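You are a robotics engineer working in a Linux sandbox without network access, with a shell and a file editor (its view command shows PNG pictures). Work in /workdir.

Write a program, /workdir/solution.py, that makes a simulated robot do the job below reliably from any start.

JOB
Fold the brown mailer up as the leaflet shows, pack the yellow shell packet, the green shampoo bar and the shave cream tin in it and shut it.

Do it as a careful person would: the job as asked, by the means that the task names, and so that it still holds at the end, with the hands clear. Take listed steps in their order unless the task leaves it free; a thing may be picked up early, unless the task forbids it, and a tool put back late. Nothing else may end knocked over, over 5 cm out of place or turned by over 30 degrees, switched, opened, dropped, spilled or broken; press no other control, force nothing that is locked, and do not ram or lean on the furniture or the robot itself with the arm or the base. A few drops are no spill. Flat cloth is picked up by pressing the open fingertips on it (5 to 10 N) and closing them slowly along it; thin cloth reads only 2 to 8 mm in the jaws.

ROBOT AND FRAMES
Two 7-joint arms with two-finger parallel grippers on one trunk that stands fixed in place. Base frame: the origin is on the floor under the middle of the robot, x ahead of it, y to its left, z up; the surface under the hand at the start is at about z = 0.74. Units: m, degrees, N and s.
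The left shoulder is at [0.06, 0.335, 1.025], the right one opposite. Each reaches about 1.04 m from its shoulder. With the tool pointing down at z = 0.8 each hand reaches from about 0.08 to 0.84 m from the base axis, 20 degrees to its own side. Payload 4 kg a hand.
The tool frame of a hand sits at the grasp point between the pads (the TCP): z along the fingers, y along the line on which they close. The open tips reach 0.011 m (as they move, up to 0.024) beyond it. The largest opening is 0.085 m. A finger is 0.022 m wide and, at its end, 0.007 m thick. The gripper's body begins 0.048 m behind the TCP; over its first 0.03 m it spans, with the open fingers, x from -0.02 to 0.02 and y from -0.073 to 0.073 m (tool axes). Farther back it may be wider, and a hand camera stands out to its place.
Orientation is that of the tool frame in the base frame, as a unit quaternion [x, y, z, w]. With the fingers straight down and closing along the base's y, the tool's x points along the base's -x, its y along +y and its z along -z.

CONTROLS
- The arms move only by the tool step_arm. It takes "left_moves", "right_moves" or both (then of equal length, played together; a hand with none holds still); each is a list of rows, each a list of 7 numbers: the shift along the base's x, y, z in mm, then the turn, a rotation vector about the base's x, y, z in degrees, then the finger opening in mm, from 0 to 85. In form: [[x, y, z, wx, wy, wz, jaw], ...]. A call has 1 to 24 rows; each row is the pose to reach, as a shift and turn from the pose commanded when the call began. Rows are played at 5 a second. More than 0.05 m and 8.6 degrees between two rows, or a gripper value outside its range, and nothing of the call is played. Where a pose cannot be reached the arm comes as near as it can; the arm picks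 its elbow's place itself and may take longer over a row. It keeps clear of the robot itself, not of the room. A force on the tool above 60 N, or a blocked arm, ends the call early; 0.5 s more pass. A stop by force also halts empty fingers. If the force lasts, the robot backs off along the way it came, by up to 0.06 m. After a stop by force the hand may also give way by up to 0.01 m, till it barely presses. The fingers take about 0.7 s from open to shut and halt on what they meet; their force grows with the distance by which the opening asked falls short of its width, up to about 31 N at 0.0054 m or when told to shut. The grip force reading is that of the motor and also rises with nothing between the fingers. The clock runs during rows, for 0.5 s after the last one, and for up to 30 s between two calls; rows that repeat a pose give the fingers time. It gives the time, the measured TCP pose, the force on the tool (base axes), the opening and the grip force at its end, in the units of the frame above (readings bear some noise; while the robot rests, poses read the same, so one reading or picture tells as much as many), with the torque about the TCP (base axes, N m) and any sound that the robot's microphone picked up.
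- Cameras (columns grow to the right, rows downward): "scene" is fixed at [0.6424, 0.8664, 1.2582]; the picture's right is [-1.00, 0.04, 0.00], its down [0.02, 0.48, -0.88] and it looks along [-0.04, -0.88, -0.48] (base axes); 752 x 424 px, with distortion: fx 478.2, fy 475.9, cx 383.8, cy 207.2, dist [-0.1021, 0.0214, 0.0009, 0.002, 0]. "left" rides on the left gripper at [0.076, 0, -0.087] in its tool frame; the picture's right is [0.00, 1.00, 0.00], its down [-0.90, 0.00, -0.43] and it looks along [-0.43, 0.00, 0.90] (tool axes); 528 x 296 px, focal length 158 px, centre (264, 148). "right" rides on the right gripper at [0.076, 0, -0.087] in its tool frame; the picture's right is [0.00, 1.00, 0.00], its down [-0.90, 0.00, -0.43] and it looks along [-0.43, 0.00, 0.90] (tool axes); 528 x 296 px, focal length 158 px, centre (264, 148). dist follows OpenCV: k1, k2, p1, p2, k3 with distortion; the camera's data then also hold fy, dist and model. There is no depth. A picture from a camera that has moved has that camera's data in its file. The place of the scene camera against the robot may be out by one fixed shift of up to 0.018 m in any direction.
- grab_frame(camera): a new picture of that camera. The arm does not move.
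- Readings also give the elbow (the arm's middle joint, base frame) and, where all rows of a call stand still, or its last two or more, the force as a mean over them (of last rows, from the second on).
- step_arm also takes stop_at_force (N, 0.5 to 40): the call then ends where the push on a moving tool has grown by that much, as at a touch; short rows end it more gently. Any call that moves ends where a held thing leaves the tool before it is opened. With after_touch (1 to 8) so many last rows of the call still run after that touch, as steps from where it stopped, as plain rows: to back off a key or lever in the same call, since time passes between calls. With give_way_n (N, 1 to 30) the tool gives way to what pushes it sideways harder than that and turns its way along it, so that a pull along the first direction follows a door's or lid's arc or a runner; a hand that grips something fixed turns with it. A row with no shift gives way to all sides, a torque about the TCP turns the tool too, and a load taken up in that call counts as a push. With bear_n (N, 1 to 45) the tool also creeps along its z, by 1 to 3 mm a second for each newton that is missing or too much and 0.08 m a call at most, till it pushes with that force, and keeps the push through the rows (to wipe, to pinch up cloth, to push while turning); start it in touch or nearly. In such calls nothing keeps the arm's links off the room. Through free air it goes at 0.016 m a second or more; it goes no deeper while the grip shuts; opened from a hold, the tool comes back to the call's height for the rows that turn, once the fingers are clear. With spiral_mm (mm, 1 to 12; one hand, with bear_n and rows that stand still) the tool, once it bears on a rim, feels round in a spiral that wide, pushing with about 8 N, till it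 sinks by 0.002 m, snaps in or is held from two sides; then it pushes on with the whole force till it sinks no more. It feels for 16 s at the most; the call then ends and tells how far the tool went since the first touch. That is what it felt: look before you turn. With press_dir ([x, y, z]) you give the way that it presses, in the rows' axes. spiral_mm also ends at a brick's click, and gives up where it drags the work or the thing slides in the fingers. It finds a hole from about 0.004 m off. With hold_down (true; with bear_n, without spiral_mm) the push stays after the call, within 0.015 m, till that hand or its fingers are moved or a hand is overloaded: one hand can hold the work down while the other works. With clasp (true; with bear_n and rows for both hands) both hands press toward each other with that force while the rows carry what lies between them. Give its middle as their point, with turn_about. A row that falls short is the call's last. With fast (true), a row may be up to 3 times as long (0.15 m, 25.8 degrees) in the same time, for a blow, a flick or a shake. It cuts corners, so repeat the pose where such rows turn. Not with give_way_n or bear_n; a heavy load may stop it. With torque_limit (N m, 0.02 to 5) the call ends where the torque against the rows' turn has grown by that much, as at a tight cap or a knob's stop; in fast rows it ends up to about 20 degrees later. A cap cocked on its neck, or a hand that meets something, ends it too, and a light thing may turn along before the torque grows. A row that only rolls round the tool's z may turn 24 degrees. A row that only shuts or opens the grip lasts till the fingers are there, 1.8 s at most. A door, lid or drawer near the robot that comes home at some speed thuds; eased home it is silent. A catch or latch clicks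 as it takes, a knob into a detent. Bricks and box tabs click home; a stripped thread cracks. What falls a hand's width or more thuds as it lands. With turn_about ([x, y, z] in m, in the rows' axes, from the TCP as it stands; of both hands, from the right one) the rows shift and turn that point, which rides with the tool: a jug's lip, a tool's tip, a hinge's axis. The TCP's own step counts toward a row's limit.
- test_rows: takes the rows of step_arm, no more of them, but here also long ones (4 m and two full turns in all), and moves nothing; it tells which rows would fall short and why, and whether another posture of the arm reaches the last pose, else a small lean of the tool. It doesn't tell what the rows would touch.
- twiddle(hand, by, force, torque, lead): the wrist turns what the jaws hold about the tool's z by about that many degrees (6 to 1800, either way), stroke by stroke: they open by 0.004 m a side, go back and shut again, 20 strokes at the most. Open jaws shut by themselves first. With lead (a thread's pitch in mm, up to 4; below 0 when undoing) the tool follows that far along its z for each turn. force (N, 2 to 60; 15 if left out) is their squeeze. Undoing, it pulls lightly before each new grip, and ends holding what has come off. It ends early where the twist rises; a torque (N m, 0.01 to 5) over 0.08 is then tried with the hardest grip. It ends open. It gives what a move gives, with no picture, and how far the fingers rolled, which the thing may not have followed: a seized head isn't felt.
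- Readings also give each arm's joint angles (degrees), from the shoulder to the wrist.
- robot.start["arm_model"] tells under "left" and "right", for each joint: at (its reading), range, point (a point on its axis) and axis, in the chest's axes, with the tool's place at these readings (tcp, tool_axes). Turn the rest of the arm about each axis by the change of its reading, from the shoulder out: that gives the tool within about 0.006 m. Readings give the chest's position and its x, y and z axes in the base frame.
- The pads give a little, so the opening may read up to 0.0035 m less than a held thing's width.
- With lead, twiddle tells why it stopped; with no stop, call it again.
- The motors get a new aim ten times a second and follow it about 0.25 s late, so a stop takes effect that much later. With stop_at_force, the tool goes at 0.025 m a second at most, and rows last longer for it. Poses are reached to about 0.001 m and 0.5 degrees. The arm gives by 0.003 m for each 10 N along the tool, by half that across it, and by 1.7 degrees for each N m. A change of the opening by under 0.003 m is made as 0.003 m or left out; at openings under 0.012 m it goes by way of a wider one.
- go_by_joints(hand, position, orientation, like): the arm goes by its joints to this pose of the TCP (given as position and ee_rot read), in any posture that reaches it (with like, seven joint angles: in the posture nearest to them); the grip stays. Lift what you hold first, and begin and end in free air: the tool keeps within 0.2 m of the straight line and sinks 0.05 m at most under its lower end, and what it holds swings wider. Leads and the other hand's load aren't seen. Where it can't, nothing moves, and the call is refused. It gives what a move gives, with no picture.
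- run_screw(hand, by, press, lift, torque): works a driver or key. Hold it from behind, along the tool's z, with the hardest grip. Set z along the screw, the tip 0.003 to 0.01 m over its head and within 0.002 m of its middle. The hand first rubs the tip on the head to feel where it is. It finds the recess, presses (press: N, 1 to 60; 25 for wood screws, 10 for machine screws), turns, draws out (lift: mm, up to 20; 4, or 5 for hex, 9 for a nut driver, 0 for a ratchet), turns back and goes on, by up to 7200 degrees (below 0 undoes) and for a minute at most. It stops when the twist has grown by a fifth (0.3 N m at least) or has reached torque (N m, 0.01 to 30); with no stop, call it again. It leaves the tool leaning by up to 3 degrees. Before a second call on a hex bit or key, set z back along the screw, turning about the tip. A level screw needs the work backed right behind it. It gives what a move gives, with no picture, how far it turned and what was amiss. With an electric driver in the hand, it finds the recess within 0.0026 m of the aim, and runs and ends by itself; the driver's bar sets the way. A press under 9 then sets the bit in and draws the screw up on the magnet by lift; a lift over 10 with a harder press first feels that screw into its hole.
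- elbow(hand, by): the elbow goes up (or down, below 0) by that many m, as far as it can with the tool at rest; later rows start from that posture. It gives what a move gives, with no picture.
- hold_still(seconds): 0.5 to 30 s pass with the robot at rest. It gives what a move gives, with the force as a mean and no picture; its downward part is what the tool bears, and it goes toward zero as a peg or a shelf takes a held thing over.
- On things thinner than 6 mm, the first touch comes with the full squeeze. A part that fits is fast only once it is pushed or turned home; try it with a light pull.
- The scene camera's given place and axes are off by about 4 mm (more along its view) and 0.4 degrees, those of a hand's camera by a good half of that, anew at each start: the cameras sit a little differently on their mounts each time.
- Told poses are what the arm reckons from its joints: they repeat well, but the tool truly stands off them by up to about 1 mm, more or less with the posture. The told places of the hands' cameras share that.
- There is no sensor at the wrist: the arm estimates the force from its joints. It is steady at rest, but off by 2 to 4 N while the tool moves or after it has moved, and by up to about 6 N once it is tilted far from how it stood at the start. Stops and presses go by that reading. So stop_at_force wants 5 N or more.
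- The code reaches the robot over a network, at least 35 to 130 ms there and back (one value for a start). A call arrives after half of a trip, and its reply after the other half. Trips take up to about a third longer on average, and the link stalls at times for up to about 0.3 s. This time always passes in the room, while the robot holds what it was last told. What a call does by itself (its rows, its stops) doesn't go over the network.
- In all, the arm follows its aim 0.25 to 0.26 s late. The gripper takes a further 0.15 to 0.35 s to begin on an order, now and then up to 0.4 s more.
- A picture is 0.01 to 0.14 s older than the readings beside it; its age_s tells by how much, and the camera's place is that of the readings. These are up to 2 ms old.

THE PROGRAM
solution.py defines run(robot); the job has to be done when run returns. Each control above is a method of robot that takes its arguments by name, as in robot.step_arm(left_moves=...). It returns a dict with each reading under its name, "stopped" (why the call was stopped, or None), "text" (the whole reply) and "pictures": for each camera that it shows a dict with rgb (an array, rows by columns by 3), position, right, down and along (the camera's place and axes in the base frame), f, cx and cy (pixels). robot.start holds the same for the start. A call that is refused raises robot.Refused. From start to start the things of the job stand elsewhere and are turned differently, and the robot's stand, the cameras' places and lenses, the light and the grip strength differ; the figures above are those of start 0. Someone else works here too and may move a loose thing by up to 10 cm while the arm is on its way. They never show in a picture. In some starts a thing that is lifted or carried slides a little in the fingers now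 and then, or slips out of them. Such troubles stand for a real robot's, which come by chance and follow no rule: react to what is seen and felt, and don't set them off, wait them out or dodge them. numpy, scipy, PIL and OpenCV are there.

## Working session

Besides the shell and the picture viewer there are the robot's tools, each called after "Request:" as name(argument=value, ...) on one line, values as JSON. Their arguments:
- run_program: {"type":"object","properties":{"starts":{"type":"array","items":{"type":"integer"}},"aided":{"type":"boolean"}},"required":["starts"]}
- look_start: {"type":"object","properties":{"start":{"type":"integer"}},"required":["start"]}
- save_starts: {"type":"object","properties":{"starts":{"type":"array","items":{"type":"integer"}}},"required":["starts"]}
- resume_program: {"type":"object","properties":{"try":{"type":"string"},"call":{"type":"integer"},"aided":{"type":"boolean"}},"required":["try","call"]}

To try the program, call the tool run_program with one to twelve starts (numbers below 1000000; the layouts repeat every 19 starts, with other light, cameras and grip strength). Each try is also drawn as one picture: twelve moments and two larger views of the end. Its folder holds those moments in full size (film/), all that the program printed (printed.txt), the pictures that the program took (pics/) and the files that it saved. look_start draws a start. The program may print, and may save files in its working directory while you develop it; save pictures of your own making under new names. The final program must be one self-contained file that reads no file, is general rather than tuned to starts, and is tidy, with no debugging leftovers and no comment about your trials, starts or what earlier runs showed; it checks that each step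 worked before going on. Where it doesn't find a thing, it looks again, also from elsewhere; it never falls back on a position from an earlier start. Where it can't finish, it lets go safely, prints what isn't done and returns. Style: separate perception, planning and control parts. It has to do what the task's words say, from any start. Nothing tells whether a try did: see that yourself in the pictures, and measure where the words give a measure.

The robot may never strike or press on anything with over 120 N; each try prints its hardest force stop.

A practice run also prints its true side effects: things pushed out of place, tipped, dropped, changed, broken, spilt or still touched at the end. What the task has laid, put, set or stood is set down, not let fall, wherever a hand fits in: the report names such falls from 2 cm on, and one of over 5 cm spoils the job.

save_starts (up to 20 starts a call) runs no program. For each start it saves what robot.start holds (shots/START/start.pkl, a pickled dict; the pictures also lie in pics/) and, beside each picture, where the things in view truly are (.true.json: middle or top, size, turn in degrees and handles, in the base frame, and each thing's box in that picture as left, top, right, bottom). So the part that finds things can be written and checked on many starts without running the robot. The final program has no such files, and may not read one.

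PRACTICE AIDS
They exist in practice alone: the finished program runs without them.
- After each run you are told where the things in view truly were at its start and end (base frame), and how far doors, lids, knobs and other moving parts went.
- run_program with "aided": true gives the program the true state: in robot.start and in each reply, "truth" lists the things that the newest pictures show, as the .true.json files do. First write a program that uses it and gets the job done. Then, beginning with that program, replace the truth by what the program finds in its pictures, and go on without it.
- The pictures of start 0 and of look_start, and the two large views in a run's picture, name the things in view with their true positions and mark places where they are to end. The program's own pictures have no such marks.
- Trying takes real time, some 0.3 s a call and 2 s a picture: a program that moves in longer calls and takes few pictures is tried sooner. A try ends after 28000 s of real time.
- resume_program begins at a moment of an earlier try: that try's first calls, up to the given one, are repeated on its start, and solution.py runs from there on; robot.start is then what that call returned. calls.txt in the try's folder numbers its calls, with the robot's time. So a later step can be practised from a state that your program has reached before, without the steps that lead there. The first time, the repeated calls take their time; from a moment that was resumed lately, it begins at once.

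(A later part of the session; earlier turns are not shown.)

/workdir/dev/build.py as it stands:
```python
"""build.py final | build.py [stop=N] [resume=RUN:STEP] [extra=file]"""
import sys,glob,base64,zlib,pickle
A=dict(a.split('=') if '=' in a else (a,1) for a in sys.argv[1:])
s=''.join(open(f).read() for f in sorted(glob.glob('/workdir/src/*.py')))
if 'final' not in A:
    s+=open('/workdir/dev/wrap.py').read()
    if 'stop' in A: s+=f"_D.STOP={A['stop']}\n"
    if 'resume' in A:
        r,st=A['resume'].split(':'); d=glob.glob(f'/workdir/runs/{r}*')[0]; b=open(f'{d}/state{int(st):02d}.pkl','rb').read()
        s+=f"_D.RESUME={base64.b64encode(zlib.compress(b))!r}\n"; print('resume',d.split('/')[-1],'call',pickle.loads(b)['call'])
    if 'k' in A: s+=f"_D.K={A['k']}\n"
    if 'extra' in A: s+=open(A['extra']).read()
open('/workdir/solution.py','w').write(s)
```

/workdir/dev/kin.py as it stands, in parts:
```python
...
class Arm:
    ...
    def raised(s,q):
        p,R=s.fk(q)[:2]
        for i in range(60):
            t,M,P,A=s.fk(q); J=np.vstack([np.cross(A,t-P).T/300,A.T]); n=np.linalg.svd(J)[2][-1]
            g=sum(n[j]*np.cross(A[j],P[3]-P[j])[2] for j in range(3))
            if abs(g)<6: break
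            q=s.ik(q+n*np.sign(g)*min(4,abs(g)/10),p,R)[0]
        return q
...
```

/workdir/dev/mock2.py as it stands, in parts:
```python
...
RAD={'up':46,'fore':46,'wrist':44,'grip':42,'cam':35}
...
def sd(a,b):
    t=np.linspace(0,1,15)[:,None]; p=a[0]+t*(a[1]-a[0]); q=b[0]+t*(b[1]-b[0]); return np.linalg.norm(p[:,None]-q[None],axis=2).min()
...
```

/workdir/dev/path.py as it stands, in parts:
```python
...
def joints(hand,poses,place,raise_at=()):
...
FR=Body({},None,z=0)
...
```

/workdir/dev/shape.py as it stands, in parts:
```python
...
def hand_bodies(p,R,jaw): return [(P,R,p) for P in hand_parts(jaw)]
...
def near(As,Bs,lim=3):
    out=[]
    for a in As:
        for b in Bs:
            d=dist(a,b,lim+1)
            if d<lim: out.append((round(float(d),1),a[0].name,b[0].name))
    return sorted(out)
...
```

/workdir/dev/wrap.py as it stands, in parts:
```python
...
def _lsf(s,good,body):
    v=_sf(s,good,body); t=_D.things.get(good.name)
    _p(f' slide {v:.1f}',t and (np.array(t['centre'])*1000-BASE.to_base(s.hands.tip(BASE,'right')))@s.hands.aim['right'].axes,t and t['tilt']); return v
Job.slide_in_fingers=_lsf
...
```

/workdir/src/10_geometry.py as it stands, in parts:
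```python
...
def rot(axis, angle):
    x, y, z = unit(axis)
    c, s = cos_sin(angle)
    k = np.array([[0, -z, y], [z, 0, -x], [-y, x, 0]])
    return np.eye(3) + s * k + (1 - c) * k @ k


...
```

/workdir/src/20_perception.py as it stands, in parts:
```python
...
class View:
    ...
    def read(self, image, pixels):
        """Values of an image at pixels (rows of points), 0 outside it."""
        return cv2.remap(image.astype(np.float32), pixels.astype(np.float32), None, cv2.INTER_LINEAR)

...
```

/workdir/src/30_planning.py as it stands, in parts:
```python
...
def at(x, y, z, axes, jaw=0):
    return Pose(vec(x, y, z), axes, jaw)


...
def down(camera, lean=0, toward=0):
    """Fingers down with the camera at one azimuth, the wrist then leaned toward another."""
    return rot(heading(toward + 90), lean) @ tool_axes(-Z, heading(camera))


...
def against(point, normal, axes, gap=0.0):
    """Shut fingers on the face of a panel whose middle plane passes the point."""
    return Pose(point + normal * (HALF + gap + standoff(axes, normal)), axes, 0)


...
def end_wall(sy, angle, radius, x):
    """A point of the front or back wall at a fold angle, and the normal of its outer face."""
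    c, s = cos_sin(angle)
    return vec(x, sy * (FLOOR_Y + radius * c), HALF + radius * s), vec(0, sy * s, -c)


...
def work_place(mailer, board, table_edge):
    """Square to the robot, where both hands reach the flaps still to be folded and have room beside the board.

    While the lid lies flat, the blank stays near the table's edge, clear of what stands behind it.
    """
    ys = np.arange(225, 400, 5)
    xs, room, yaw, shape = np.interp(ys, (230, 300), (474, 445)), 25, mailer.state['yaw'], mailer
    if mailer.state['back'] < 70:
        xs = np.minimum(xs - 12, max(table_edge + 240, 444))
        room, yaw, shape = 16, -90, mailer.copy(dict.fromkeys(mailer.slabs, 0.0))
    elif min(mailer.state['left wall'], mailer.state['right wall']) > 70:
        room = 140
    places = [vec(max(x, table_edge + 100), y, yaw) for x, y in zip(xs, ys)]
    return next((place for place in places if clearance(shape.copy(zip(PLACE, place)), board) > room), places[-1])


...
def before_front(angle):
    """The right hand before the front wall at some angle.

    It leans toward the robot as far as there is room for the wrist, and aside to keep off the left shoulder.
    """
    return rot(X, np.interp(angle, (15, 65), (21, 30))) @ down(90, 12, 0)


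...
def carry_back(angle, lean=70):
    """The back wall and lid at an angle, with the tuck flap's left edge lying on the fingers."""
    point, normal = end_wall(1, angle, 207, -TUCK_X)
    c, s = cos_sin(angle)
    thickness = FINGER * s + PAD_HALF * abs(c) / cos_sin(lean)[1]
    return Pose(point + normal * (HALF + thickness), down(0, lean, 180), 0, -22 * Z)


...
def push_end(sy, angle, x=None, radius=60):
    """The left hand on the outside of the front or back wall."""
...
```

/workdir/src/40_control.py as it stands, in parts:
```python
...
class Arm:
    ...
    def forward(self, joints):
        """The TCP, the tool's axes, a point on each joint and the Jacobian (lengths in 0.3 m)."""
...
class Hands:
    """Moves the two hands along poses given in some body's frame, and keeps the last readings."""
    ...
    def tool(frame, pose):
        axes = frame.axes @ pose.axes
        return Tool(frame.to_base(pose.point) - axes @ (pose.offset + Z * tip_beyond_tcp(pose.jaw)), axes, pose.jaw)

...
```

```bash
cd /workdir; sed -i 's/if abs(g)<6: break/d=sum(n[j]*np.cross(A[j],P[3]-P[j]) for j in range(3))\n            if abs(g)<max(.1*np.linalg.norm(d),1): break/; s/q=s.ik(q+n\*np.sign(g)\*min(4,abs(g)\/10),p,R)\[0\]/q=s.ik(q+n*np.sign(g)*5,p,R)[0]/' dev/kin.py; cat > tmp/e11.py <<'E'
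exec(open('/workdir/dev/path.py').read())
import mock2
from mock2 import sd,RAD
def seg(A,q):
    tcp,R,P,_=A.forward(q); z=R[:,2]; x=R[:,0]
    return {'up':(P[1],P[3]),'fore':(P[3],P[5]),'wrist':(P[5],tcp-z*140),'grip':(tcp-z*140,tcp-z*60),'cam':(tcp-z*150+x*50,tcp-z*95+x*75)}
pl=(462,225,-90); holder=at(5,25,5,down(90,20,90),85); ql=joints('left',[holder],pl)[-1,:7]; L=seg(ARMS['left'],ql)
for a in (65,90,105,120,135,145,158):
    o=[]
    for lean in (30,34,38):
        p=against(*end_wall(-1,a,60,35),rot(X,lean)@down(90,12,0)); q=joints('right',[p],pl)[-1,:7]; R=seg(ARMS['right'],q)
        H=S.near(S.hand_bodies(*Hands.tool(FR,p)),S.hand_bodies(*Hands.tool(FR,holder)),60)
        o.append((min((round(sd(L[a],R[b])-RAD[a]-RAD[b]),a,b) for a in L for b in R),min(H)[0] if H else 60))
    print(a,o)
behind, before = push_end(1, 0).axes, push_end(-1, 0).axes
P=[carry_back(60),carry_back(118),push_end(1,120,-55,200),push_end(1,120),push_end(1,146),push_end(1, 60, -30), at(-30, 120, 55, behind), at(-200, 120, 60, behind),at(-205, 0, 90, before), at(-60, -95, 95, before)]+[push_end(-1, angle, radius=62) for angle in (66, 85, 100, 112)]+[push_end(-1,146)]
Q=joints('left',P,(455,225,-90),(0,1))
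for i in range(len(P)): print(i,Q[Q[:,9]==i][-1,:7])
E
python3 tmp/e11.py
```

```text
65 [((101, 'wrist', 'cam'), 60), ((110, 'wrist', 'cam'), 60), ((119, 'grip', 'cam'), 60)]
90 [((81, 'wrist', 'cam'), 60), ((89, 'wrist', 'cam'), 60), ((98, 'wrist', 'cam'), 60)]
105 [((66, 'wrist', 'cam'), 47.2), ((74, 'wrist', 'cam'), 48.1), ((82, 'wrist', 'cam'), 48.9)]
120 [((50, 'wrist', 'cam'), 32.2), ((58, 'wrist', 'cam'), 32.1), ((65, 'wrist', 'cam'), 31.7)]
135 [((34, 'wrist', 'cam'), 23.6), ((41, 'wrist', 'cam'), 21.9), ((49, 'wrist', 'cam'), 20.2)]
145 [((24, 'wrist', 'cam'), 17.8), ((32, 'wrist', 'cam'), 17.8), ((40, 'wrist', 'cam'), 18.7)]
158 [((16, 'wrist', 'cam'), 11.8), ((24, 'wrist', 'cam'), 13.0), ((33, 'wrist', 'cam'), 13.6)]
0 [-45.76  77.4  -57.    59.74 -11.78  78.81 107.87]
1 [-36.47  46.75  -0.69 103.59 -49.24  88.31 156.11]
2 [ -2.    35.04   9.15  88.13 -20.54  87.54 107.39]
3 [  2.56  52.27   7.1   78.6  -25.11  78.7  104.65]
4 [  2.56  51.57   6.8   84.65 -25.49  73.74 106.74]
5 [ -0.51  61.58   7.84  59.31 -24.55  88.68 103.04]
6 [ -0.68  63.05   7.9   53.7  -24.69  92.47 101.39]
7 [-14.87  68.18  10.45  40.85 -20.06 103.18 112.53]
8 [-30.35  40.79   4.82  95.46 -28.44  67.97 141.09]
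9 [-22.2   27.32  -0.57 124.61 -36.38  49.63 140.87]
10 [-19.74  33.39  -5.52 129.77 -45.11  37.76 145.94]
11 [-17.76  32.54  -4.12 125.87 -42.7   41.45 141.44]
12 [-18.65  32.06  -5.32 125.54 -44.99  39.87 143.38]
13 [-20.55  32.1   -7.6  126.57 -49.14  36.38 147.91]
14 [-28.19  37.28 -18.04 129.29 -66.01  23.68 167.29]
```

```bash
cd /workdir; sed -i 's/np.interp(angle, (15, 65), (21, 30))/np.interp(angle, (15, 65, 150), (21, 30, 37))/; s/xs = np.minimum(xs - 12, max(table_edge + 240, 444))/xs = np.clip(table_edge + 240, 444, np.maximum(xs - 16, 444))/' src/30_planning.py; cat dev/mockall.sh; bash dev/mockall.sh 2>&1 | cut -c1-420
```

```text
cd /workdir; export OMP_NUM_THREADS=1 OPENBLAS_NUM_THREADS=1
(python3 dev/mock2.py 0 2 4 6 8 10 12 14 16 18 $1 > tmp/m1.txt 2>&1 & python3 dev/mock2.py 1 3 5 7 9 11 13 15 17 $1 > tmp/m2.txt 2>&1; wait); cat tmp/m1.txt tmp/m2.txt | sed "s/{'elbow_y': /ey/; s/} elbows / e/; s/calls=[0-9]* //" | cut -c1-420
START 0 [462. 225.] t=612 ey-379 e11 == 2  | arms 27 16 wrist cam 4 |== 10 | slide 0.0 None None |== 11 | slide 0.0 None None |== 12 | slide 0.0 None None
START 2 [462. 225.] t=607 ey-365 e11 == 2  | arms 28 16 wrist cam 4 |== 10 | slide 0.0 None None |== 11 | slide 0.0 None None |== 12 | slide 0.0 None None
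START 4 [462. 225.] t=606 ey-356 e11 == 2  | arms 26 16 wrist cam 4 |== 10 | slide 0.0 None None |== 11 | slide 0.0 None None |== 12 | slide 0.0 None None
START 6 [462. 225.] t=609 ey-356 e10 == 2  | arms 26 16 wrist cam 4 |== 10 | slide 0.0 None None |== 11 | slide 0.0 None None |== 12 | slide 0.0 None None
START 8 [462. 225.] t=598 ey-361 e11 == 2  | arms 27 16 wrist cam 4 |== 10 | slide 0.0 None None |== 11 | slide 0.0 None None |== 12 | slide 0.0 None None
START 10 [443. 275.] t=638 ey-355 e8 == 2  | arms 26 16 wrist cam 4 |== 10 | slide 0.0 None None |== 11 | slide 0.0 None None |== 12 | slide 0.0 None None
START 12 [462. 225.] t=603 ey-360 e11 == 2  | arms 27 16 wrist cam 4 |== 10 | slide 0.0 None None |== 11 | slide 0.0 None None |== 12 | slide 0.0 None None
START 14 [462. 225.] t=611 ey-355 e11 == 2  | arms 27 16 wrist cam 4 |== 10 | slide 0.0 None None |== 11 | slide 0.0 None None |== 12 | slide 0.0 None None
START 16 [462. 225.] t=610 ey-384 e11 == 2  | arms 28 16 wrist cam 4 |== 10 | slide 0.0 None None |== 11 | slide 0.0 None None |== 12 | slide 0.0 None None
START 18 [462. 225.] t=610 ey-356 e10 == 2  | arms 26 16 wrist cam 4 |== 10 | slide 0.0 None None |== 11 | slide 0.0 None None |== 12 | slide 0.0 None None
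START 1 [462. 225.] t=602 ey-361 e11 == 2  | arms 27 16 wrist cam 4 |== 10 | slide 0.0 None None |== 11 | slide 0.0 None None |== 12 | slide 0.0 None None
START 3 [444. 225.] t=622 ey-387 e12 == 2  | arms 28 16 wrist cam 4 |== 10 | slide 0.0 None None |== 11 | slide 0.0 None None |== 12 | slide 0.0 None None
START 5 [462. 225.] t=622 ey-357 e11 == 2  | arms 33 16 wrist cam 4 |== 10 | slide 0.0 None None |== 11 | slide 0.0 None None |== 12 | slide 0.0 None None
START 7 [462. 225.] t=614 ey-365 e11 == 2  | arms 33 16 wrist cam 4 |== 10 | slide 0.0 None None |== 11 | slide 0.0 None None |== 12 | slide 0.0 None None
START 9 [462. 225.] t=598 ey-355 e10 == 2  | arms 27 16 wrist cam 4 |== 10 | slide 0.0 None None |== 11 | slide 0.0 None None |== 12 | slide 0.0 None None
START 11 [462. 225.] t=604 ey-358 e11 == 2  | arms 26 16 wrist cam 4 |== 10 | slide 0.0 None None |== 11 | slide 0.0 None None |== 12 | slide 0.0 None None
START 13 [462. 225.] t=598 ey-364 e10 == 2  | arms 26 16 wrist cam 4 |== 10 | slide 0.0 None None |== 11 | slide 0.0 None None |== 12 | slide 0.0 None None
START 15 [462. 225.] t=599 ey-362 e11 == 2  | arms 27 16 wrist cam 4 |== 10 | slide 0.0 None None |== 11 | slide 0.0 None None |== 12 | slide 0.0 None None
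START 17 [456. 245.] t=645 ey-341 e9 == 2  | arms 26 16 wrist cam 4 |== 10 | slide 0.0 None None |== 11 | slide 0.0 None None |== 12 | slide 0.0 None None
```

```bash
cd /workdir; sed -i "s/^    _p(f' slide {v:.1f}'/    if not _D.MOCK: _p(f' slide {v:.1f}'/; s/tilt'\]); return v$/tilt'])\n    return v/" dev/wrap.py; python3 dev/build.py; OMP_NUM_THREADS=1 python3 dev/mock2.py 18 10 | cut -c1-300
```

```text
START 18 [458. 225.] t=629 calls=305 {'elbow_y': -362} elbows 13 
START 10 [444. 275.] t=638 calls=314 {'elbow_y': -356} elbows 8 
```

Request:
run_program(starts=[18,0,12,16,5,9,13,17], aided=true)

```text
start 18: the program ran to its end; ended at 795 s after 444 calls; force stops 0; side effects: none; picture: runs/046_start18/film.png
truly, at the start (base frame, m): brown mailer middle [0.442, 0.3, 0.741], turned -103.0 degrees; yellow shell packet middle [0.643, -0.082, 0.756], turned -45.0 degrees; brown mailer inside top [0.446, 0.299, 0.743], turned -103.0 degrees; green shampoo bar middle [0.587, -0.139, 0.756], turned -45.0 degrees; shave cream tin middle [0.53, -0.196, 0.756], turned -45.0 degrees; brown mailer left back ear middle [0.56, 0.397, 0.741], turned to 0.0 degrees (shut 90.0, open 0.0); brown mailer back wall middle [0.534, 0.279, 0.741], turned to -0.0 degrees (shut 90.0, open 0.0); brown goods board middle [0.587, -0.139, 0.744], turned -45.0 degrees; brown mailer left lid wing middle [0.65, 0.369, 0.741], turned to 0.0 degrees (shut 90.0, open 0.0); brown mailer left outer wall middle [0.472, 0.43, 0.741], turned to -0.0 degrees (shut 90.0, open 0.0); brown mailer lid middle [0.625, 0.258, 0.741], turned to -0.0 degrees (shut 90.0, open 0.0); brown mailer left wall top middle [0.48, 0.468, 0.741], turned to 0.0 degrees (shut 90.0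, open 0.0); brown mailer left inner wall middle [0.489, 0.505, 0.741], turned to 0.0 degrees (shut 90.0, open 0.0); brown mailer left front ear middle [0.378, 0.439, 0.741], turned to -0.0 degrees (shut 90.0, open 0.0); brown mailer right back ear middle [0.506, 0.161, 0.741], turned to 0.0 degrees (shut 90.0, open 0.0); brown mailer front wall middle [0.35, 0.321, 0.741], turned to 0.0 degrees (shut 90.0, open 0.0)
truly, at the end (base frame, m): brown mailer middle [0.462, 0.224, 0.741], turned -92.0 degrees; brown mailer right wall top middle [0.46, 0.128, 0.812], turned to 93.6 degrees (shut 90.0, open 0.0); brown mailer right outer wall middle [0.459, 0.125, 0.777], turned to 89.6 degrees (shut 90.0, open 0.0); brown mailer right lid wing middle [0.461, 0.14, 0.784], turned to 97.3 degrees (shut 90.0, open 0.0); brown mailer right inner wall middle [0.46, 0.132, 0.777], turned to 85.8 degrees (shut 90.0, open 0.0); brown mailer left wall top middle [0.465, 0.319, 0.812], turned to 93.7 degrees (shut 90.0, open 0.0); brown mailer left outer wall middle [0.465, 0.322, 0.777], turned to 89.6 degrees (shut 90.0, open 0.0); brown mailer left lid wing middle [0.466, 0.307, 0.784], turned to 96.8 degrees (shut 90.0, open 0.0); brown mailer lid middle [0.463, 0.223, 0.81], turned to 91.2 degrees (shut 90.0, open 0.0); brown mailer front wall middle [0.403, 0.225, 0.777], turned to 89.3 degrees (shut 90.0, open 0.0); brown mailer tuck flap middle [0.406, 0.225, 0.776], turned to 88.4 degrees (shut 90.0, open 0.0); brown mailer back wall middle [0.521, 0.222, 0.777], turned to 91.1 degrees (shut 90.0, open 0.0); brown goods board middle [0.587, -0.139, 0.744], turned -45.0 degrees; teal t-shirt middle [0.71, 0.793, 0.772], its own corners (two of the hem, then the upper outer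 ends) [[0.715, 0.714, 0.741], [0.707, 0.786, 0.741], [0.809, 0.843, 0.741], [0.634, 0.738, 0.741]], the middle of its top edge [0.733, 0.877, 0.745], 20% lying open
truly, parts that move: brown mailer left back ear turns from 90 (shut) to 0 (open) degrees: 0 at the start, -78.1 to 148.3 on the way, 89.5 at the end; brown mailer back wall turns from 90 (shut) to 0 (open) degrees: -0 at the start, -0 to 162.4 on the way, 91.1 at the end; brown mailer left lid wing turns from 90 (shut) to 0 (open) degrees: 0 at the start, -12.3 to 166.3 on the way, 96.8 at the end; brown mailer left outer wall turns from 90 (shut) to 0 (open) degrees: -0 at the start, -0 to 90.3 on the way, 89.6 at the end; brown mailer lid turns from 90 (shut) to 0 (open) degrees: -0 at the start, -16.4 to 91.3 on the way, 91.2 at the end; brown mailer left wall top turns from 90 (shut) to 0 (open) degrees: 0 at the start, -0.5 to 99.6 on the way, 93.7 at the end; brown mailer left inner wall turns from 90 (shut) to 0 (open) degrees: 0 at the start, 0 to 108.9 on the way, 85.7 at the end; brown mailer left front ear turns from 90 (shut) to 0 (open) degrees: -0 at the start, -78.8 to 140.3 on the way, 89.5 at the end
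The mailer is folded, packed and shut.

start 0: the program ran to its end; ended at 792 s after 441 calls; force stops 0; side effects: none; picture: runs/046_start0/film.png
truly, at the start (base frame, m): brown mailer middle [0.491, 0.156, 0.741], turned -88.0 degrees; yellow shell packet middle [0.552, -0.39, 0.756], turned 145.0 degrees; brown mailer inside top [0.495, 0.156, 0.743], turned -88.0 degrees; green shampoo bar middle [0.599, -0.325, 0.756], turned 145.0 degrees; shave cream tin middle [0.645, -0.26, 0.756], turned 145.0 degrees; brown goods board middle [0.599, -0.325, 0.744], turned 145.0 degrees; brown mailer back wall middle [0.585, 0.159, 0.741], turned to -0.0 degrees (shut 90.0, open 0.0); brown mailer front wall middle [0.396, 0.152, 0.741], turned to 0.0 degrees (shut 90.0, open 0.0); brown mailer left outer wall middle [0.485, 0.289, 0.741], turned to -0.0 degrees (shut 90.0, open 0.0); brown mailer left back ear middle [0.579, 0.28, 0.741], turned to 0.0 degrees (shut 90.0, open 0.0); brown mailer right outer wall middle [0.496, 0.022, 0.741], turned to -0.0 degrees (shut 90.0, open 0.0); brown mailer right back ear middle [0.588, 0.038, 0.741], turned to 0.0 degrees (shut 90.0, open 0.0); brown mailer lid middle [0.678, 0.163, 0.741], turned to -0.0 degrees (shut 90.0, open 0.0); brown mailer left front ear middle [0.393, 0.273, 0.741], turned to -0.0 degrees (shut 90.0, open 0.0); brown mailer left wall top middle [0.484, 0.328, 0.741], turned to 0.0 degrees (shut 90.0, open 0.0); brown mailer right front ear middle [0.402, 0.031, 0.741], turned to -0.0 degrees (shut 90.0, open 0.0)
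truly, at the end (base frame, m): brown mailer middle [0.471, 0.222, 0.741], turned -93.0 degrees; brown mailer right wall top middle [0.466, 0.127, 0.812], turned to 93.7 degrees (shut 90.0, open 0.0); brown mailer right outer wall middle [0.466, 0.124, 0.777], turned to 89.6 degrees (shut 90.0, open 0.0); brown mailer right lid wing middle [0.468, 0.14, 0.784], turned to 100.5 degrees (shut 90.0, open 0.0); brown mailer right inner wall middle [0.467, 0.131, 0.777], turned to 85.7 degrees (shut 90.0, open 0.0); brown mailer left wall top middle [0.476, 0.317, 0.812], turned to 93.8 degrees (shut 90.0, open 0.0); brown mailer left outer wall middle [0.476, 0.321, 0.777], turned to 89.6 degrees (shut 90.0, open 0.0); brown mailer lid middle [0.471, 0.222, 0.81], turned to 91.2 degrees (shut 90.0, open 0.0); brown mailer left lid wing middle [0.476, 0.305, 0.784], turned to 99.2 degrees (shut 90.0, open 0.0); brown mailer front wall middle [0.412, 0.225, 0.777], turned to 89.3 degrees (shut 90.0, open 0.0); brown mailer tuck flap middle [0.415, 0.225, 0.776], turned to 88.4 degrees (shut 90.0, open 0.0); brown mailer back wall middle [0.529, 0.219, 0.777], turned to 91.1 degrees (shut 90.0, open 0.0)
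truly, parts that move: brown mailer back wall turns from 90 (shut) to 0 (open) degrees: -0 at the start, -0 to 162.5 on the way, 91.1 at the end; brown mailer front wall turns from 90 (shut) to 0 (open) degrees: 0 at the start, 0 to 163.1 on the way, 89.3 at the end; brown mailer left outer wall turns from 90 (shut) to 0 (open) degrees: -0 at the start, -0 to 90.3 on the way, 89.6 at the end; brown mailer left back ear turns from 90 (shut) to 0 (open) degrees: 0 at the start, -78.4 to 148 on the way, 89.5 at the end; brown mailer right outer wall turns from 90 (shut) to 0 (open) degrees: -0 at the start, -0 to 90.4 on the way, 89.6 at the end; brown mailer right back ear turns from 90 (shut) to 0 (open) degrees: 0 at the start, -78.4 to 149.3 on the way, 89.5 at the end; brown mailer lid turns from 90 (shut) to 0 (open) degrees: -0 at the start, -17 to 91.3 on the way, 91.2 at the end; brown mailer left front ear turns from 90 (shut) to 0 (open) degrees: -0 at the start, -78.8 to 144.2 on the way, 89.5 at the end
The mailer is folded, packed and shut.

start 12: the program ran to its end; ended at 797 s after 454 calls; force stops 0; side effects: none; picture: runs/046_start12/film.png
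truly, at the start (base frame, m): brown mailer middle [0.478, 0.144, 0.741], turned -90.0 degrees; yellow shell packet middle [0.511, -0.252, 0.756], turned 84.0 degrees; brown mailer inside top [0.482, 0.144, 0.743], turned -90.0 degrees; green shampoo bar middle [0.591, -0.26, 0.756], turned 84.0 degrees; shave cream tin middle [0.67, -0.268, 0.756], turned 84.0 degrees; brown goods board middle [0.591, -0.26, 0.744], turned 84.0 degrees; brown mailer front wall middle [0.384, 0.145, 0.741], turned to 0.0 degrees (shut 90.0, open 0.0); brown mailer right front ear middle [0.384, 0.024, 0.741], turned to -0.0 degrees (shut 90.0, open 0.0); brown mailer right outer wall middle [0.477, 0.01, 0.741], turned to -0.0 degrees (shut 90.0, open 0.0); brown mailer back wall middle [0.573, 0.144, 0.741], turned to -0.0 degrees (shut 90.0, open 0.0); brown mailer right inner wall middle [0.477, -0.067, 0.741], turned to 0.0 degrees (shut 90.0, open 0.0); brown mailer left front ear middle [0.386, 0.266, 0.741], turned to -0.0 degrees (shut 90.0, open 0.0); brown mailer left outer wall middle [0.479, 0.278, 0.741], turned to -0.0 degrees (shut 90.0, open 0.0); brown mailer right wall top middle [0.477, -0.028, 0.741], turned to 0.0 degrees (shut 90.0, open 0.0); brown mailer right back ear middle [0.571, 0.023, 0.741], turned to 0.0 degrees (shut 90.0, open 0.0); brown mailer left back ear middle [0.572, 0.265, 0.741], turned to 0.0 degrees (shut 90.0, open 0.0)
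truly, at the end (base frame, m): brown mailer middle [0.465, 0.228, 0.741], turned -92.0 degrees; brown mailer right wall top middle [0.461, 0.133, 0.812], turned to 93.6 degrees (shut 90.0, open 0.0); brown mailer right outer wall middle [0.461, 0.13, 0.777], turned to 89.6 degrees (shut 90.0, open 0.0); brown mailer right lid wing middle [0.463, 0.145, 0.784], turned to 96.6 degrees (shut 90.0, open 0.0); brown mailer right inner wall middle [0.461, 0.137, 0.777], turned to 85.8 degrees (shut 90.0, open 0.0); brown mailer left wall top middle [0.468, 0.324, 0.813], turned to 90.1 degrees (shut 90.0, open 0.0); brown mailer left outer wall middle [0.468, 0.327, 0.777], turned to 89.6 degrees (shut 90.0, open 0.0); brown mailer left front ear middle [0.435, 0.325, 0.776], turned to 89.5 degrees (shut 90.0, open 0.0); brown mailer left lid wing middle [0.469, 0.312, 0.784], turned to 96.9 degrees (shut 90.0, open 0.0); brown mailer lid middle [0.465, 0.228, 0.81], turned to 91.2 degrees (shut 90.0, open 0.0); brown mailer front wall middle [0.405, 0.231, 0.777], turned to 89.3 degrees (shut 90.0, open 0.0); brown mailer tuck flap middle [0.408, 0.231, 0.776], turned to 88.4 degrees (shut 90.0, open 0.0); brown mailer back wall middle [0.523, 0.226, 0.777], turned to 91.1 degrees (shut 90.0, open 0.0); teal t-shirt middle [0.711, 0.643, 0.772], its own corners (two of the hem, then the upper outer ends) [[0.715, 0.564, 0.741], [0.707, 0.636, 0.741], [0.809, 0.692, 0.741], [0.634, 0.588, 0.741]], the middle of its top edge [0.734, 0.727, 0.745], 20% lying open; brown goods board middle [0.591, -0.26, 0.744], turned 84.0 degrees
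truly, parts that move: brown mailer front wall turns from 90 (shut) to 0 (open) degrees: 0 at the start, 0 to 163 on the way, 89.3 at the end; brown mailer right front ear turns from 90 (shut) to 0 (open) degrees: -0 at the start, -78.8 to 142.4 on the way, 89.5 at the end; brown mailer right outer wall turns from 90 (shut) to 0 (open) degrees: -0 at the start, -0 to 90.4 on the way, 89.6 at the end; brown mailer back wall turns from 90 (shut) to 0 (open) degrees: -0 at the start, -0 to 162.4 on the way, 91.1 at the end; brown mailer right inner wall turns from 90 (shut) to 0 (open) degrees: 0 at the start, -0.1 to 98.9 on the way, 85.8 at the end; brown mailer left front ear turns from 90 (shut) to 0 (open) degrees: -0 at the start, -78.8 to 143.9 on the way, 89.5 at the end; brown mailer left outer wall turns from 90 (shut) to 0 (open) degrees: -0 at the start, -0 to 90.3 on the way, 89.6 at the end; brown mailer right wall top turns from 90 (shut) to 0 (open) degrees: 0 at the start, -0.3 to 98.9 on the way, 93.6 at the end
The mailer is folded, packed and shut.

start 16: the program ran to its end; ended at 776 s after 452 calls; force stops 0; side effects: none; picture: runs/046_start16/film.png
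truly, at the start (base frame, m): brown mailer middle [0.507, 0.048, 0.741], turned -21.0 degrees; yellow shell packet middle [0.495, -0.221, 0.756], turned 23.0 degrees; brown mailer inside top [0.509, 0.052, 0.743], turned -21.0 degrees; green shampoo bar middle [0.526, -0.295, 0.756], turned 23.0 degrees; shave cream tin middle [0.557, -0.369, 0.756], turned 23.0 degrees; brown goods board middle [0.526, -0.295, 0.744], turned 23.0 degrees; brown mailer back wall middle [0.54, 0.137, 0.741], turned to -0.0 degrees (shut 90.0, open 0.0); brown mailer lid middle [0.573, 0.224, 0.741], turned to -0.0 degrees (shut 90.0, open 0.0); brown mailer left back ear middle [0.426, 0.178, 0.741], turned to 0.0 degrees (shut 90.0, open 0.0); brown mailer left lid wing middle [0.467, 0.263, 0.741], turned to 0.0 degrees (shut 90.0, open 0.0); brown mailer right back ear middle [0.653, 0.093, 0.741], turned to 0.0 degrees (shut 90.0, open 0.0); brown mailer left outer wall middle [0.382, 0.095, 0.741], turned to -0.0 degrees (shut 90.0, open 0.0); brown mailer right lid wing middle [0.679, 0.184, 0.741], turned to 0.0 degrees (shut 90.0, open 0.0); brown mailer right outer wall middle [0.633, 0.001, 0.741], turned to -0.0 degrees (shut 90.0, open 0.0); brown mailer left wall top middle [0.345, 0.109, 0.741], turned to -0.0 degrees (shut 90.0, open 0.0); brown mailer tuck flap middle [0.604, 0.307, 0.741], turned to -0.0 degrees (shut 90.0, open 0.0)
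truly, at the end (base frame, m): brown mailer middle [0.463, 0.232, 0.741], turned -91.0 degrees; brown mailer right wall top middle [0.46, 0.137, 0.812], turned to 93.6 degrees (shut 90.0, open 0.0); brown mailer right outer wall middle [0.46, 0.133, 0.777], turned to 89.6 degrees (shut 90.0, open 0.0); brown mailer right lid wing middle [0.462, 0.148, 0.784], turned to 97.4 degrees (shut 90.0, open 0.0); brown mailer right inner wall middle [0.46, 0.14, 0.777], turned to 85.8 degrees (shut 90.0, open 0.0); brown mailer left wall top middle [0.465, 0.327, 0.812], turned to 92.4 degrees (shut 90.0, open 0.0); brown mailer left outer wall middle [0.465, 0.33, 0.777], turned to 89.6 degrees (shut 90.0, open 0.0); brown mailer left lid wing middle [0.466, 0.315, 0.784], turned to 98.5 degrees (shut 90.0, open 0.0); brown mailer lid middle [0.463, 0.232, 0.81], turned to 91.2 degrees (shut 90.0, open 0.0); brown mailer front wall middle [0.403, 0.233, 0.777], turned to 89.3 degrees (shut 90.0, open 0.0); brown mailer tuck flap middle [0.406, 0.233, 0.776], turned to 88.4 degrees (shut 90.0, open 0.0); brown mailer back wall middle [0.521, 0.23, 0.777], turned to 91.1 degrees (shut 90.0, open 0.0); brown goods board middle [0.526, -0.295, 0.744], turned 23.0 degrees
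truly, parts that move: brown mailer back wall turns from 90 (shut) to 0 (open) degrees: -0 at the start, -0 to 162.2 on the way, 91.1 at the end; brown mailer lid turns from 90 (shut) to 0 (open) degrees: -0 at the start, -15.1 to 91.3 on the way, 91.2 at the end; brown mailer left back ear turns from 90 (shut) to 0 (open) degrees: 0 at the start, -77.4 to 147.3 on the way, 89.5 at the end; brown mailer left lid wing turns from 90 (shut) to 0 (open) degrees: 0 at the start, -11.9 to 169 on the way, 98.5 at the end; brown mailer right back ear turns from 90 (shut) to 0 (open) degrees: 0 at the start, -77.4 to 147.5 on the way, 89.5 at the end; brown mailer left outer wall turns from 90 (shut) to 0 (open) degrees: -0 at the start, -0 to 90.3 on the way, 89.6 at the end; brown mailer right lid wing turns from 90 (shut) to 0 (open) degrees: 0 at the start, -1.4 to 167.3 on the way, 97.4 at the end; brown mailer right outer wall turns from 90 (shut) to 0 (open) degrees: -0 at the start, -0.1 to 90.4 on the way, 89.6 at the end
The mailer is folded, packed and shut.

start 5: the program ran to its end; ended at 828 s after 458 calls; force stops 0; side effects: none; picture: runs/046_start5/film.png
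truly, at the start (base frame, m): brown mailer middle [0.594, 0.189, 0.741], turned -35.0 degrees; yellow shell packet middle [0.634, -0.135, 0.756], turned -7.0 degrees; brown mailer inside top [0.596, 0.192, 0.743], turned -35.0 degrees; green shampoo bar middle [0.624, -0.215, 0.756], turned -7.0 degrees; shave cream tin middle [0.614, -0.294, 0.756], turned -7.0 degrees; brown mailer left outer wall middle [0.485, 0.267, 0.741], turned to -0.0 degrees (shut 90.0, open 0.0); brown mailer left front ear middle [0.441, 0.183, 0.741], turned to -0.0 degrees (shut 90.0, open 0.0); brown mailer left wall top middle [0.453, 0.289, 0.741], turned to 0.0 degrees (shut 90.0, open 0.0); brown mailer left inner wall middle [0.422, 0.311, 0.741], turned to 0.0 degrees (shut 90.0, open 0.0); brown goods board middle [0.624, -0.215, 0.744], turned -7.0 degrees; brown mailer left back ear middle [0.549, 0.335, 0.741], turned to 0.0 degrees (shut 90.0, open 0.0); brown mailer front wall middle [0.54, 0.112, 0.741], turned to 0.0 degrees (shut 90.0, open 0.0); brown mailer back wall middle [0.649, 0.267, 0.741], turned to -0.0 degrees (shut 90.0, open 0.0); brown mailer left lid wing middle [0.61, 0.408, 0.741], turned to 0.0 degrees (shut 90.0, open 0.0); brown mailer right front ear middle [0.639, 0.043, 0.741], turned to -0.0 degrees (shut 90.0, open 0.0); brown mailer lid middle [0.702, 0.342, 0.741], turned to -0.0 degrees (shut 90.0, open 0.0)
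truly, at the end (base frame, m): brown mailer middle [0.476, 0.225, 0.741], turned -93.0 degrees; brown mailer right wall top middle [0.471, 0.13, 0.812], turned to 93.1 degrees (shut 90.0, open 0.0); brown mailer right outer wall middle [0.471, 0.127, 0.777], turned to 89.6 degrees (shut 90.0, open 0.0); brown mailer right lid wing middle [0.473, 0.142, 0.784], turned to 98.4 degrees (shut 90.0, open 0.0); brown mailer right inner wall middle [0.471, 0.134, 0.777], turned to 86.3 degrees (shut 90.0, open 0.0); brown mailer left wall top middle [0.481, 0.32, 0.813], turned to 89.0 degrees (shut 90.0, open 0.0); brown mailer left outer wall middle [0.481, 0.324, 0.777], turned to 89.6 degrees (shut 90.0, open 0.0); brown mailer left lid wing middle [0.481, 0.308, 0.784], turned to 98.7 degrees (shut 90.0, open 0.0); brown mailer lid middle [0.476, 0.225, 0.81], turned to 91.2 degrees (shut 90.0, open 0.0); brown mailer front wall middle [0.416, 0.228, 0.777], turned to 89.3 degrees (shut 90.0, open 0.0); brown mailer tuck flap middle [0.419, 0.228, 0.776], turned to 88.4 degrees (shut 90.0, open 0.0); brown mailer back wall middle [0.534, 0.222, 0.777], turned to 91.1 degrees (shut 90.0, open 0.0); brown goods board middle [0.624, -0.215, 0.744], turned -7.0 degrees; teal t-shirt middle [0.76, 0.743, 0.772], its own corners (two of the hem, then the upper outer ends) [[0.765, 0.664, 0.741], [0.757, 0.736, 0.741], [0.859, 0.793, 0.741], [0.684, 0.689, 0.741]], the middle of its top edge [0.783, 0.827, 0.745], 20% lying open
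truly, parts that move: brown mailer left outer wall turns from 90 (shut) to 0 (open) degrees: -0 at the start, -0 to 90.3 on the way, 89.6 at the end; brown mailer left front ear turns from 90 (shut) to 0 (open) degrees: -0 at the start, -78.8 to 142.1 on the way, 89.5 at the end; brown mailer left wall top turns from 90 (shut) to 0 (open) degrees: 0 at the start, -0.5 to 99.3 on the way, 89 at the end; brown mailer left inner wall turns from 90 (shut) to 0 (open) degrees: 0 at the start, 0 to 109.8 on the way, 90.4 at the end; brown mailer left back ear turns from 90 (shut) to 0 (open) degrees: 0 at the start, -78 to 148 on the way, 89.5 at the end; brown mailer front wall turns from 90 (shut) to 0 (open) degrees: 0 at the start, -0.1 to 163 on the way, 89.3 at the end; brown mailer back wall turns from 90 (shut) to 0 (open) degrees: -0 at the start, -0 to 162.4 on the way, 91.1 at the end; brown mailer left lid wing turns from 90 (shut) to 0 (open) degrees: 0 at the start, -12.3 to 169.3 on the way, 98.7 at the end
The mailer is folded, packed and shut.

start 9: the program ran to its end; ended at 801 s after 452 calls; force stops 0; side effects: none; picture: runs/046_start9/film.png
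truly, at the start (base frame, m): brown mailer middle [0.408, 0.309, 0.741], turned -58.0 degrees; yellow shell packet middle [0.352, -0.115, 0.756], turned 77.0 degrees; brown mailer inside top [0.411, 0.311, 0.743], turned -58.0 degrees; green shampoo bar middle [0.43, -0.133, 0.756], turned 77.0 degrees; shave cream tin middle [0.508, -0.152, 0.756], turned 77.0 degrees; brown goods board middle [0.43, -0.133, 0.744], turned 77.0 degrees; brown mailer back wall middle [0.488, 0.359, 0.741], turned to -0.0 degrees (shut 90.0, open 0.0); brown mailer lid middle [0.567, 0.408, 0.741], turned to -0.0 degrees (shut 90.0, open 0.0); brown mailer right back ear middle [0.551, 0.256, 0.741], turned to 0.0 degrees (shut 90.0, open 0.0); brown mailer left back ear middle [0.423, 0.462, 0.741], turned to 0.0 degrees (shut 90.0, open 0.0); brown mailer right lid wing middle [0.627, 0.312, 0.741], turned to 0.0 degrees (shut 90.0, open 0.0); brown mailer right outer wall middle [0.479, 0.196, 0.741], turned to -0.0 degrees (shut 90.0, open 0.0); brown mailer left lid wing middle [0.507, 0.505, 0.741], turned to 0.0 degrees (shut 90.0, open 0.0); brown mailer left outer wall middle [0.337, 0.423, 0.741], turned to -0.0 degrees (shut 90.0, open 0.0); brown mailer front wall middle [0.328, 0.26, 0.741], turned to 0.0 degrees (shut 90.0, open 0.0); brown mailer right wall top middle [0.499, 0.163, 0.741], turned to 0.0 degrees (shut 90.0, open 0.0)
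truly, at the end (base frame, m): brown mailer middle [0.468, 0.223, 0.741], turned -93.0 degrees; brown mailer right wall top middle [0.463, 0.128, 0.812], turned to 93.8 degrees (shut 90.0, open 0.0); brown mailer right outer wall middle [0.463, 0.124, 0.777], turned to 89.6 degrees (shut 90.0, open 0.0); brown mailer right lid wing middle [0.465, 0.14, 0.784], turned to 99.4 degrees (shut 90.0, open 0.0); brown mailer right inner wall middle [0.463, 0.131, 0.777], turned to 85.6 degrees (shut 90.0, open 0.0); brown mailer left wall top middle [0.474, 0.318, 0.812], turned to 93.1 degrees (shut 90.0, open 0.0); brown mailer left outer wall middle [0.474, 0.321, 0.777], turned to 89.6 degrees (shut 90.0, open 0.0); brown mailer left lid wing middle [0.474, 0.306, 0.784], turned to 96.6 degrees (shut 90.0, open 0.0); brown mailer lid middle [0.468, 0.223, 0.81], turned to 91.2 degrees (shut 90.0, open 0.0); brown mailer front wall middle [0.409, 0.226, 0.777], turned to 89.3 degrees (shut 90.0, open 0.0); brown mailer tuck flap middle [0.412, 0.226, 0.776], turned to 88.4 degrees (shut 90.0, open 0.0); brown mailer back wall middle [0.526, 0.219, 0.777], turned to 91.1 degrees (shut 90.0, open 0.0); brown goods board middle [0.43, -0.133, 0.744], turned 77.0 degrees; teal t-shirt middle [0.61, 0.793, 0.772], its own corners (two of the hem, then the upper outer ends) [[0.615, 0.714, 0.741], [0.607, 0.786, 0.741], [0.709, 0.843, 0.741], [0.534, 0.738, 0.741]], the middle of its top edge [0.633, 0.877, 0.745], 20% lying open; mailer leaflet middle [0.88, 0.306, 0.873], turned -94.0 degrees
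truly, parts that move: brown mailer back wall turns from 90 (shut) to 0 (open) degrees: -0 at the start, -0 to 162.5 on the way, 91.1 at the end; brown mailer lid turns from 90 (shut) to 0 (open) degrees: -0 at the start, -18.7 to 91.3 on the way, 91.2 at the end; brown mailer right back ear turns from 90 (shut) to 0 (open) degrees: 0 at the start, -78.4 to 148 on the way, 89.5 at the end; brown mailer left back ear turns from 90 (shut) to 0 (open) degrees: 0 at the start, -78.4 to 147.3 on the way, 89.5 at the end; brown mailer right lid wing turns from 90 (shut) to 0 (open) degrees: 0 at the start, 0 to 170.6 on the way, 99.4 at the end; brown mailer right outer wall turns from 90 (shut) to 0 (open) degrees: -0 at the start, -0 to 90.4 on the way, 89.6 at the end; brown mailer left lid wing turns from 90 (shut) to 0 (open) degrees: 0 at the start, -11 to 166 on the way, 96.6 at the end; brown mailer left outer wall turns from 90 (shut) to 0 (open) degrees: -0 at the start, -0 to 90.3 on the way, 89.6 at the end
The mailer is folded, packed and shut.

start 13: the program ran to its end; ended at 799 s after 440 calls; force stops 0; side effects: none; picture: runs/046_start13/film.png
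truly, at the start (base frame, m): brown mailer middle [0.409, 0.266, 0.741], turned -100.0 degrees; yellow shell packet middle [0.535, -0.149, 0.756], turned 99.0 degrees; brown mailer inside top [0.413, 0.265, 0.743], turned -100.0 degrees; green shampoo bar middle [0.614, -0.136, 0.756], turned 99.0 degrees; shave cream tin middle [0.693, -0.123, 0.756], turned 99.0 degrees; brown goods board middle [0.614, -0.136, 0.744], turned 99.0 degrees; brown mailer back wall middle [0.503, 0.25, 0.741], turned to -0.0 degrees (shut 90.0, open 0.0); brown mailer lid middle [0.594, 0.234, 0.741], turned to -0.0 degrees (shut 90.0, open 0.0); brown mailer right back ear middle [0.481, 0.13, 0.741], turned to 0.0 degrees (shut 90.0, open 0.0); brown mailer right inner wall middle [0.373, 0.058, 0.741], turned to 0.0 degrees (shut 90.0, open 0.0); brown mailer left back ear middle [0.522, 0.369, 0.741], turned to 0.0 degrees (shut 90.0, open 0.0); brown mailer right outer wall middle [0.387, 0.134, 0.741], turned to -0.0 degrees (shut 90.0, open 0.0); brown mailer right lid wing middle [0.575, 0.122, 0.741], turned to 0.0 degrees (shut 90.0, open 0.0); brown mailer left lid wing middle [0.614, 0.345, 0.741], turned to 0.0 degrees (shut 90.0, open 0.0); brown mailer left outer wall middle [0.432, 0.398, 0.741], turned to -0.0 degrees (shut 90.0, open 0.0); brown mailer right wall top middle [0.38, 0.095, 0.741], turned to 0.0 degrees (shut 90.0, open 0.0)
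truly, at the end (base frame, m): brown mailer middle [0.466, 0.221, 0.741], turned -93.0 degrees; brown mailer right wall top middle [0.461, 0.126, 0.813], turned to 87.5 degrees (shut 90.0, open 0.0); brown mailer right outer wall middle [0.46, 0.122, 0.777], turned to 89.6 degrees (shut 90.0, open 0.0); brown mailer right lid wing middle [0.463, 0.137, 0.784], turned to 96.4 degrees (shut 90.0, open 0.0); brown mailer right inner wall middle [0.461, 0.13, 0.778], turned to 91.9 degrees (shut 90.0, open 0.0); brown mailer left wall top middle [0.471, 0.316, 0.812], turned to 90.5 degrees (shut 90.0, open 0.0); brown mailer left outer wall middle [0.471, 0.319, 0.777], turned to 89.6 degrees (shut 90.0, open 0.0); brown mailer left lid wing middle [0.472, 0.304, 0.784], turned to 98.1 degrees (shut 90.0, open 0.0); brown mailer lid middle [0.466, 0.221, 0.81], turned to 91.2 degrees (shut 90.0, open 0.0); brown mailer front wall middle [0.406, 0.224, 0.777], turned to 89.3 degrees (shut 90.0, open 0.0); brown mailer tuck flap middle [0.409, 0.224, 0.776], turned to 88.4 degrees (shut 90.0, open 0.0); brown mailer back wall middle [0.524, 0.218, 0.777], turned to 91.1 degrees (shut 90.0, open 0.0); brown goods board middle [0.614, -0.136, 0.744], turned 99.0 degrees; teal t-shirt middle [0.71, 0.793, 0.772], its own corners (two of the hem, then the upper outer ends) [[0.715, 0.714, 0.741], [0.707, 0.786, 0.741], [0.809, 0.843, 0.741], [0.634, 0.738, 0.741]], the middle of its top edge [0.733, 0.877, 0.745], 20% lying open
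truly, parts that move: brown mailer back wall turns from 90 (shut) to 0 (open) degrees: -0 at the start, -0 to 162.3 on the way, 91.1 at the end; brown mailer lid turns from 90 (shut) to 0 (open) degrees: -0 at the start, -16.1 to 91.3 on the way, 91.2 at the end; brown mailer right back ear turns from 90 (shut) to 0 (open) degrees: 0 at the start, -77.7 to 147.3 on the way, 89.5 at the end; brown mailer right inner wall turns from 90 (shut) to 0 (open) degrees: 0 at the start, 0 to 108.1 on the way, 91.9 at the end; brown mailer left back ear turns from 90 (shut) to 0 (open) degrees: 0 at the start, -77.7 to 147.8 on the way, 89.5 at the end; brown mailer right outer wall turns from 90 (shut) to 0 (open) degrees: -0 at the start, -0 to 90.4 on the way, 89.6 at the end; brown mailer right lid wing turns from 90 (shut) to 0 (open) degrees: 0 at the start, 0 to 165.6 on the way, 96.4 at the end; brown mailer left lid wing turns from 90 (shut) to 0 (open) degrees: 0 at the start, -10 to 168.5 on the way, 98.1 at the end
The mailer is folded, packed and shut.

start 17: the program ran to its end; ended at 832 s after 462 calls; force stops 0; side effects: none; picture: runs/046_start17/film.png
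truly, at the start (base frame, m): brown mailer middle [0.447, 0.29, 0.741], turned -80.0 degrees; yellow shell packet middle [0.565, -0.08, 0.756], turned -26.0 degrees; brown mailer inside top [0.451, 0.291, 0.743], turned -80.0 degrees; green shampoo bar middle [0.53, -0.152, 0.756], turned -26.0 degrees; shave cream tin middle [0.495, -0.224, 0.756], turned -26.0 degrees; brown goods board middle [0.53, -0.152, 0.744], turned -26.0 degrees; brown mailer back wall middle [0.54, 0.307, 0.741], turned to -0.0 degrees (shut 90.0, open 0.0); brown mailer right outer wall middle [0.47, 0.158, 0.741], turned to -0.0 degrees (shut 90.0, open 0.0); brown mailer right back ear middle [0.56, 0.187, 0.741], turned to 0.0 degrees (shut 90.0, open 0.0); brown mailer front wall middle [0.354, 0.274, 0.741], turned to 0.0 degrees (shut 90.0, open 0.0); brown mailer right wall top middle [0.477, 0.12, 0.741], turned to 0.0 degrees (shut 90.0, open 0.0); brown mailer right front ear middle [0.376, 0.155, 0.741], turned to -0.0 degrees (shut 90.0, open 0.0); brown mailer left outer wall middle [0.424, 0.422, 0.741], turned to -0.0 degrees (shut 90.0, open 0.0); brown mailer left back ear middle [0.518, 0.426, 0.741], turned to 0.0 degrees (shut 90.0, open 0.0); brown mailer lid middle [0.632, 0.323, 0.741], turned to -0.0 degrees (shut 90.0, open 0.0); brown mailer right inner wall middle [0.484, 0.082, 0.741], turned to 0.0 degrees (shut 90.0, open 0.0)
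truly, at the end (base frame, m): brown mailer right wall top middle [0.472, 0.132, 0.812], turned to 93.2 degrees (shut 90.0, open 0.0); brown mailer right outer wall middle [0.472, 0.129, 0.777], turned to 89.6 degrees (shut 90.0, open 0.0); brown mailer right lid wing middle [0.473, 0.143, 0.784], turned to 96.6 degrees (shut 90.0, open 0.0); brown mailer right inner wall middle [0.472, 0.136, 0.777], turned to 86.2 degrees (shut 90.0, open 0.0); brown mailer left wall top middle [0.465, 0.322, 0.812], turned to 94.3 degrees (shut 90.0, open 0.0); brown mailer left outer wall middle [0.465, 0.325, 0.777], turned to 89.6 degrees (shut 90.0, open 0.0); brown mailer left lid wing middle [0.467, 0.31, 0.784], turned to 97.8 degrees (shut 90.0, open 0.0); brown mailer lid middle [0.469, 0.227, 0.81], turned to 91.3 degrees (shut 90.0, open 0.0); brown mailer front wall middle [0.409, 0.225, 0.777], turned to 89.3 degrees (shut 90.0, open 0.0); brown mailer tuck flap middle [0.412, 0.225, 0.776], turned to 88.4 degrees (shut 90.0, open 0.0); brown mailer back wall middle [0.527, 0.229, 0.777], turned to 91.0 degrees (shut 90.0, open 0.0); brown goods board middle [0.53, -0.152, 0.744], turned -26.0 degrees; teal t-shirt middle [0.71, 0.793, 0.772], its own corners (two of the hem, then the upper outer ends) [[0.715, 0.714, 0.741], [0.707, 0.786, 0.741], [0.809, 0.843, 0.741], [0.634, 0.738, 0.741]], the middle of its top edge [0.733, 0.877, 0.745], 20% lying open
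truly, parts that move: brown mailer back wall turns from 90 (shut) to 0 (open) degrees: -0 at the start, -0 to 162.3 on the way, 91 at the end; brown mailer right outer wall turns from 90 (shut) to 0 (open) degrees: -0 at the start, -0.1 to 90.4 on the way, 89.6 at the end; brown mailer right back ear turns from 90 (shut) to 0 (open) degrees: 0 at the start, -77.7 to 147.5 on the way, 89.5 at the end; brown mailer front wall turns from 90 (shut) to 0 (open) degrees: 0 at the start, 0 to 163 on the way, 89.3 at the end; brown mailer right wall top turns from 90 (shut) to 0 (open) degrees: 0 at the start, -0.3 to 98.6 on the way, 93.2 at the end; brown mailer right front ear turns from 90 (shut) to 0 (open) degrees: -0 at the start, -78.8 to 144.1 on the way, 89.5 at the end; brown mailer left outer wall turns from 90 (shut) to 0 (open) degrees: -0 at the start, -0 to 90.4 on the way, 89.6 at the end; brown mailer left back ear turns from 90 (shut) to 0 (open) degrees: 0 at the start, -77.7 to 149 on the way, 89.5 at the end
The mailer is folded, packed and shut.
```

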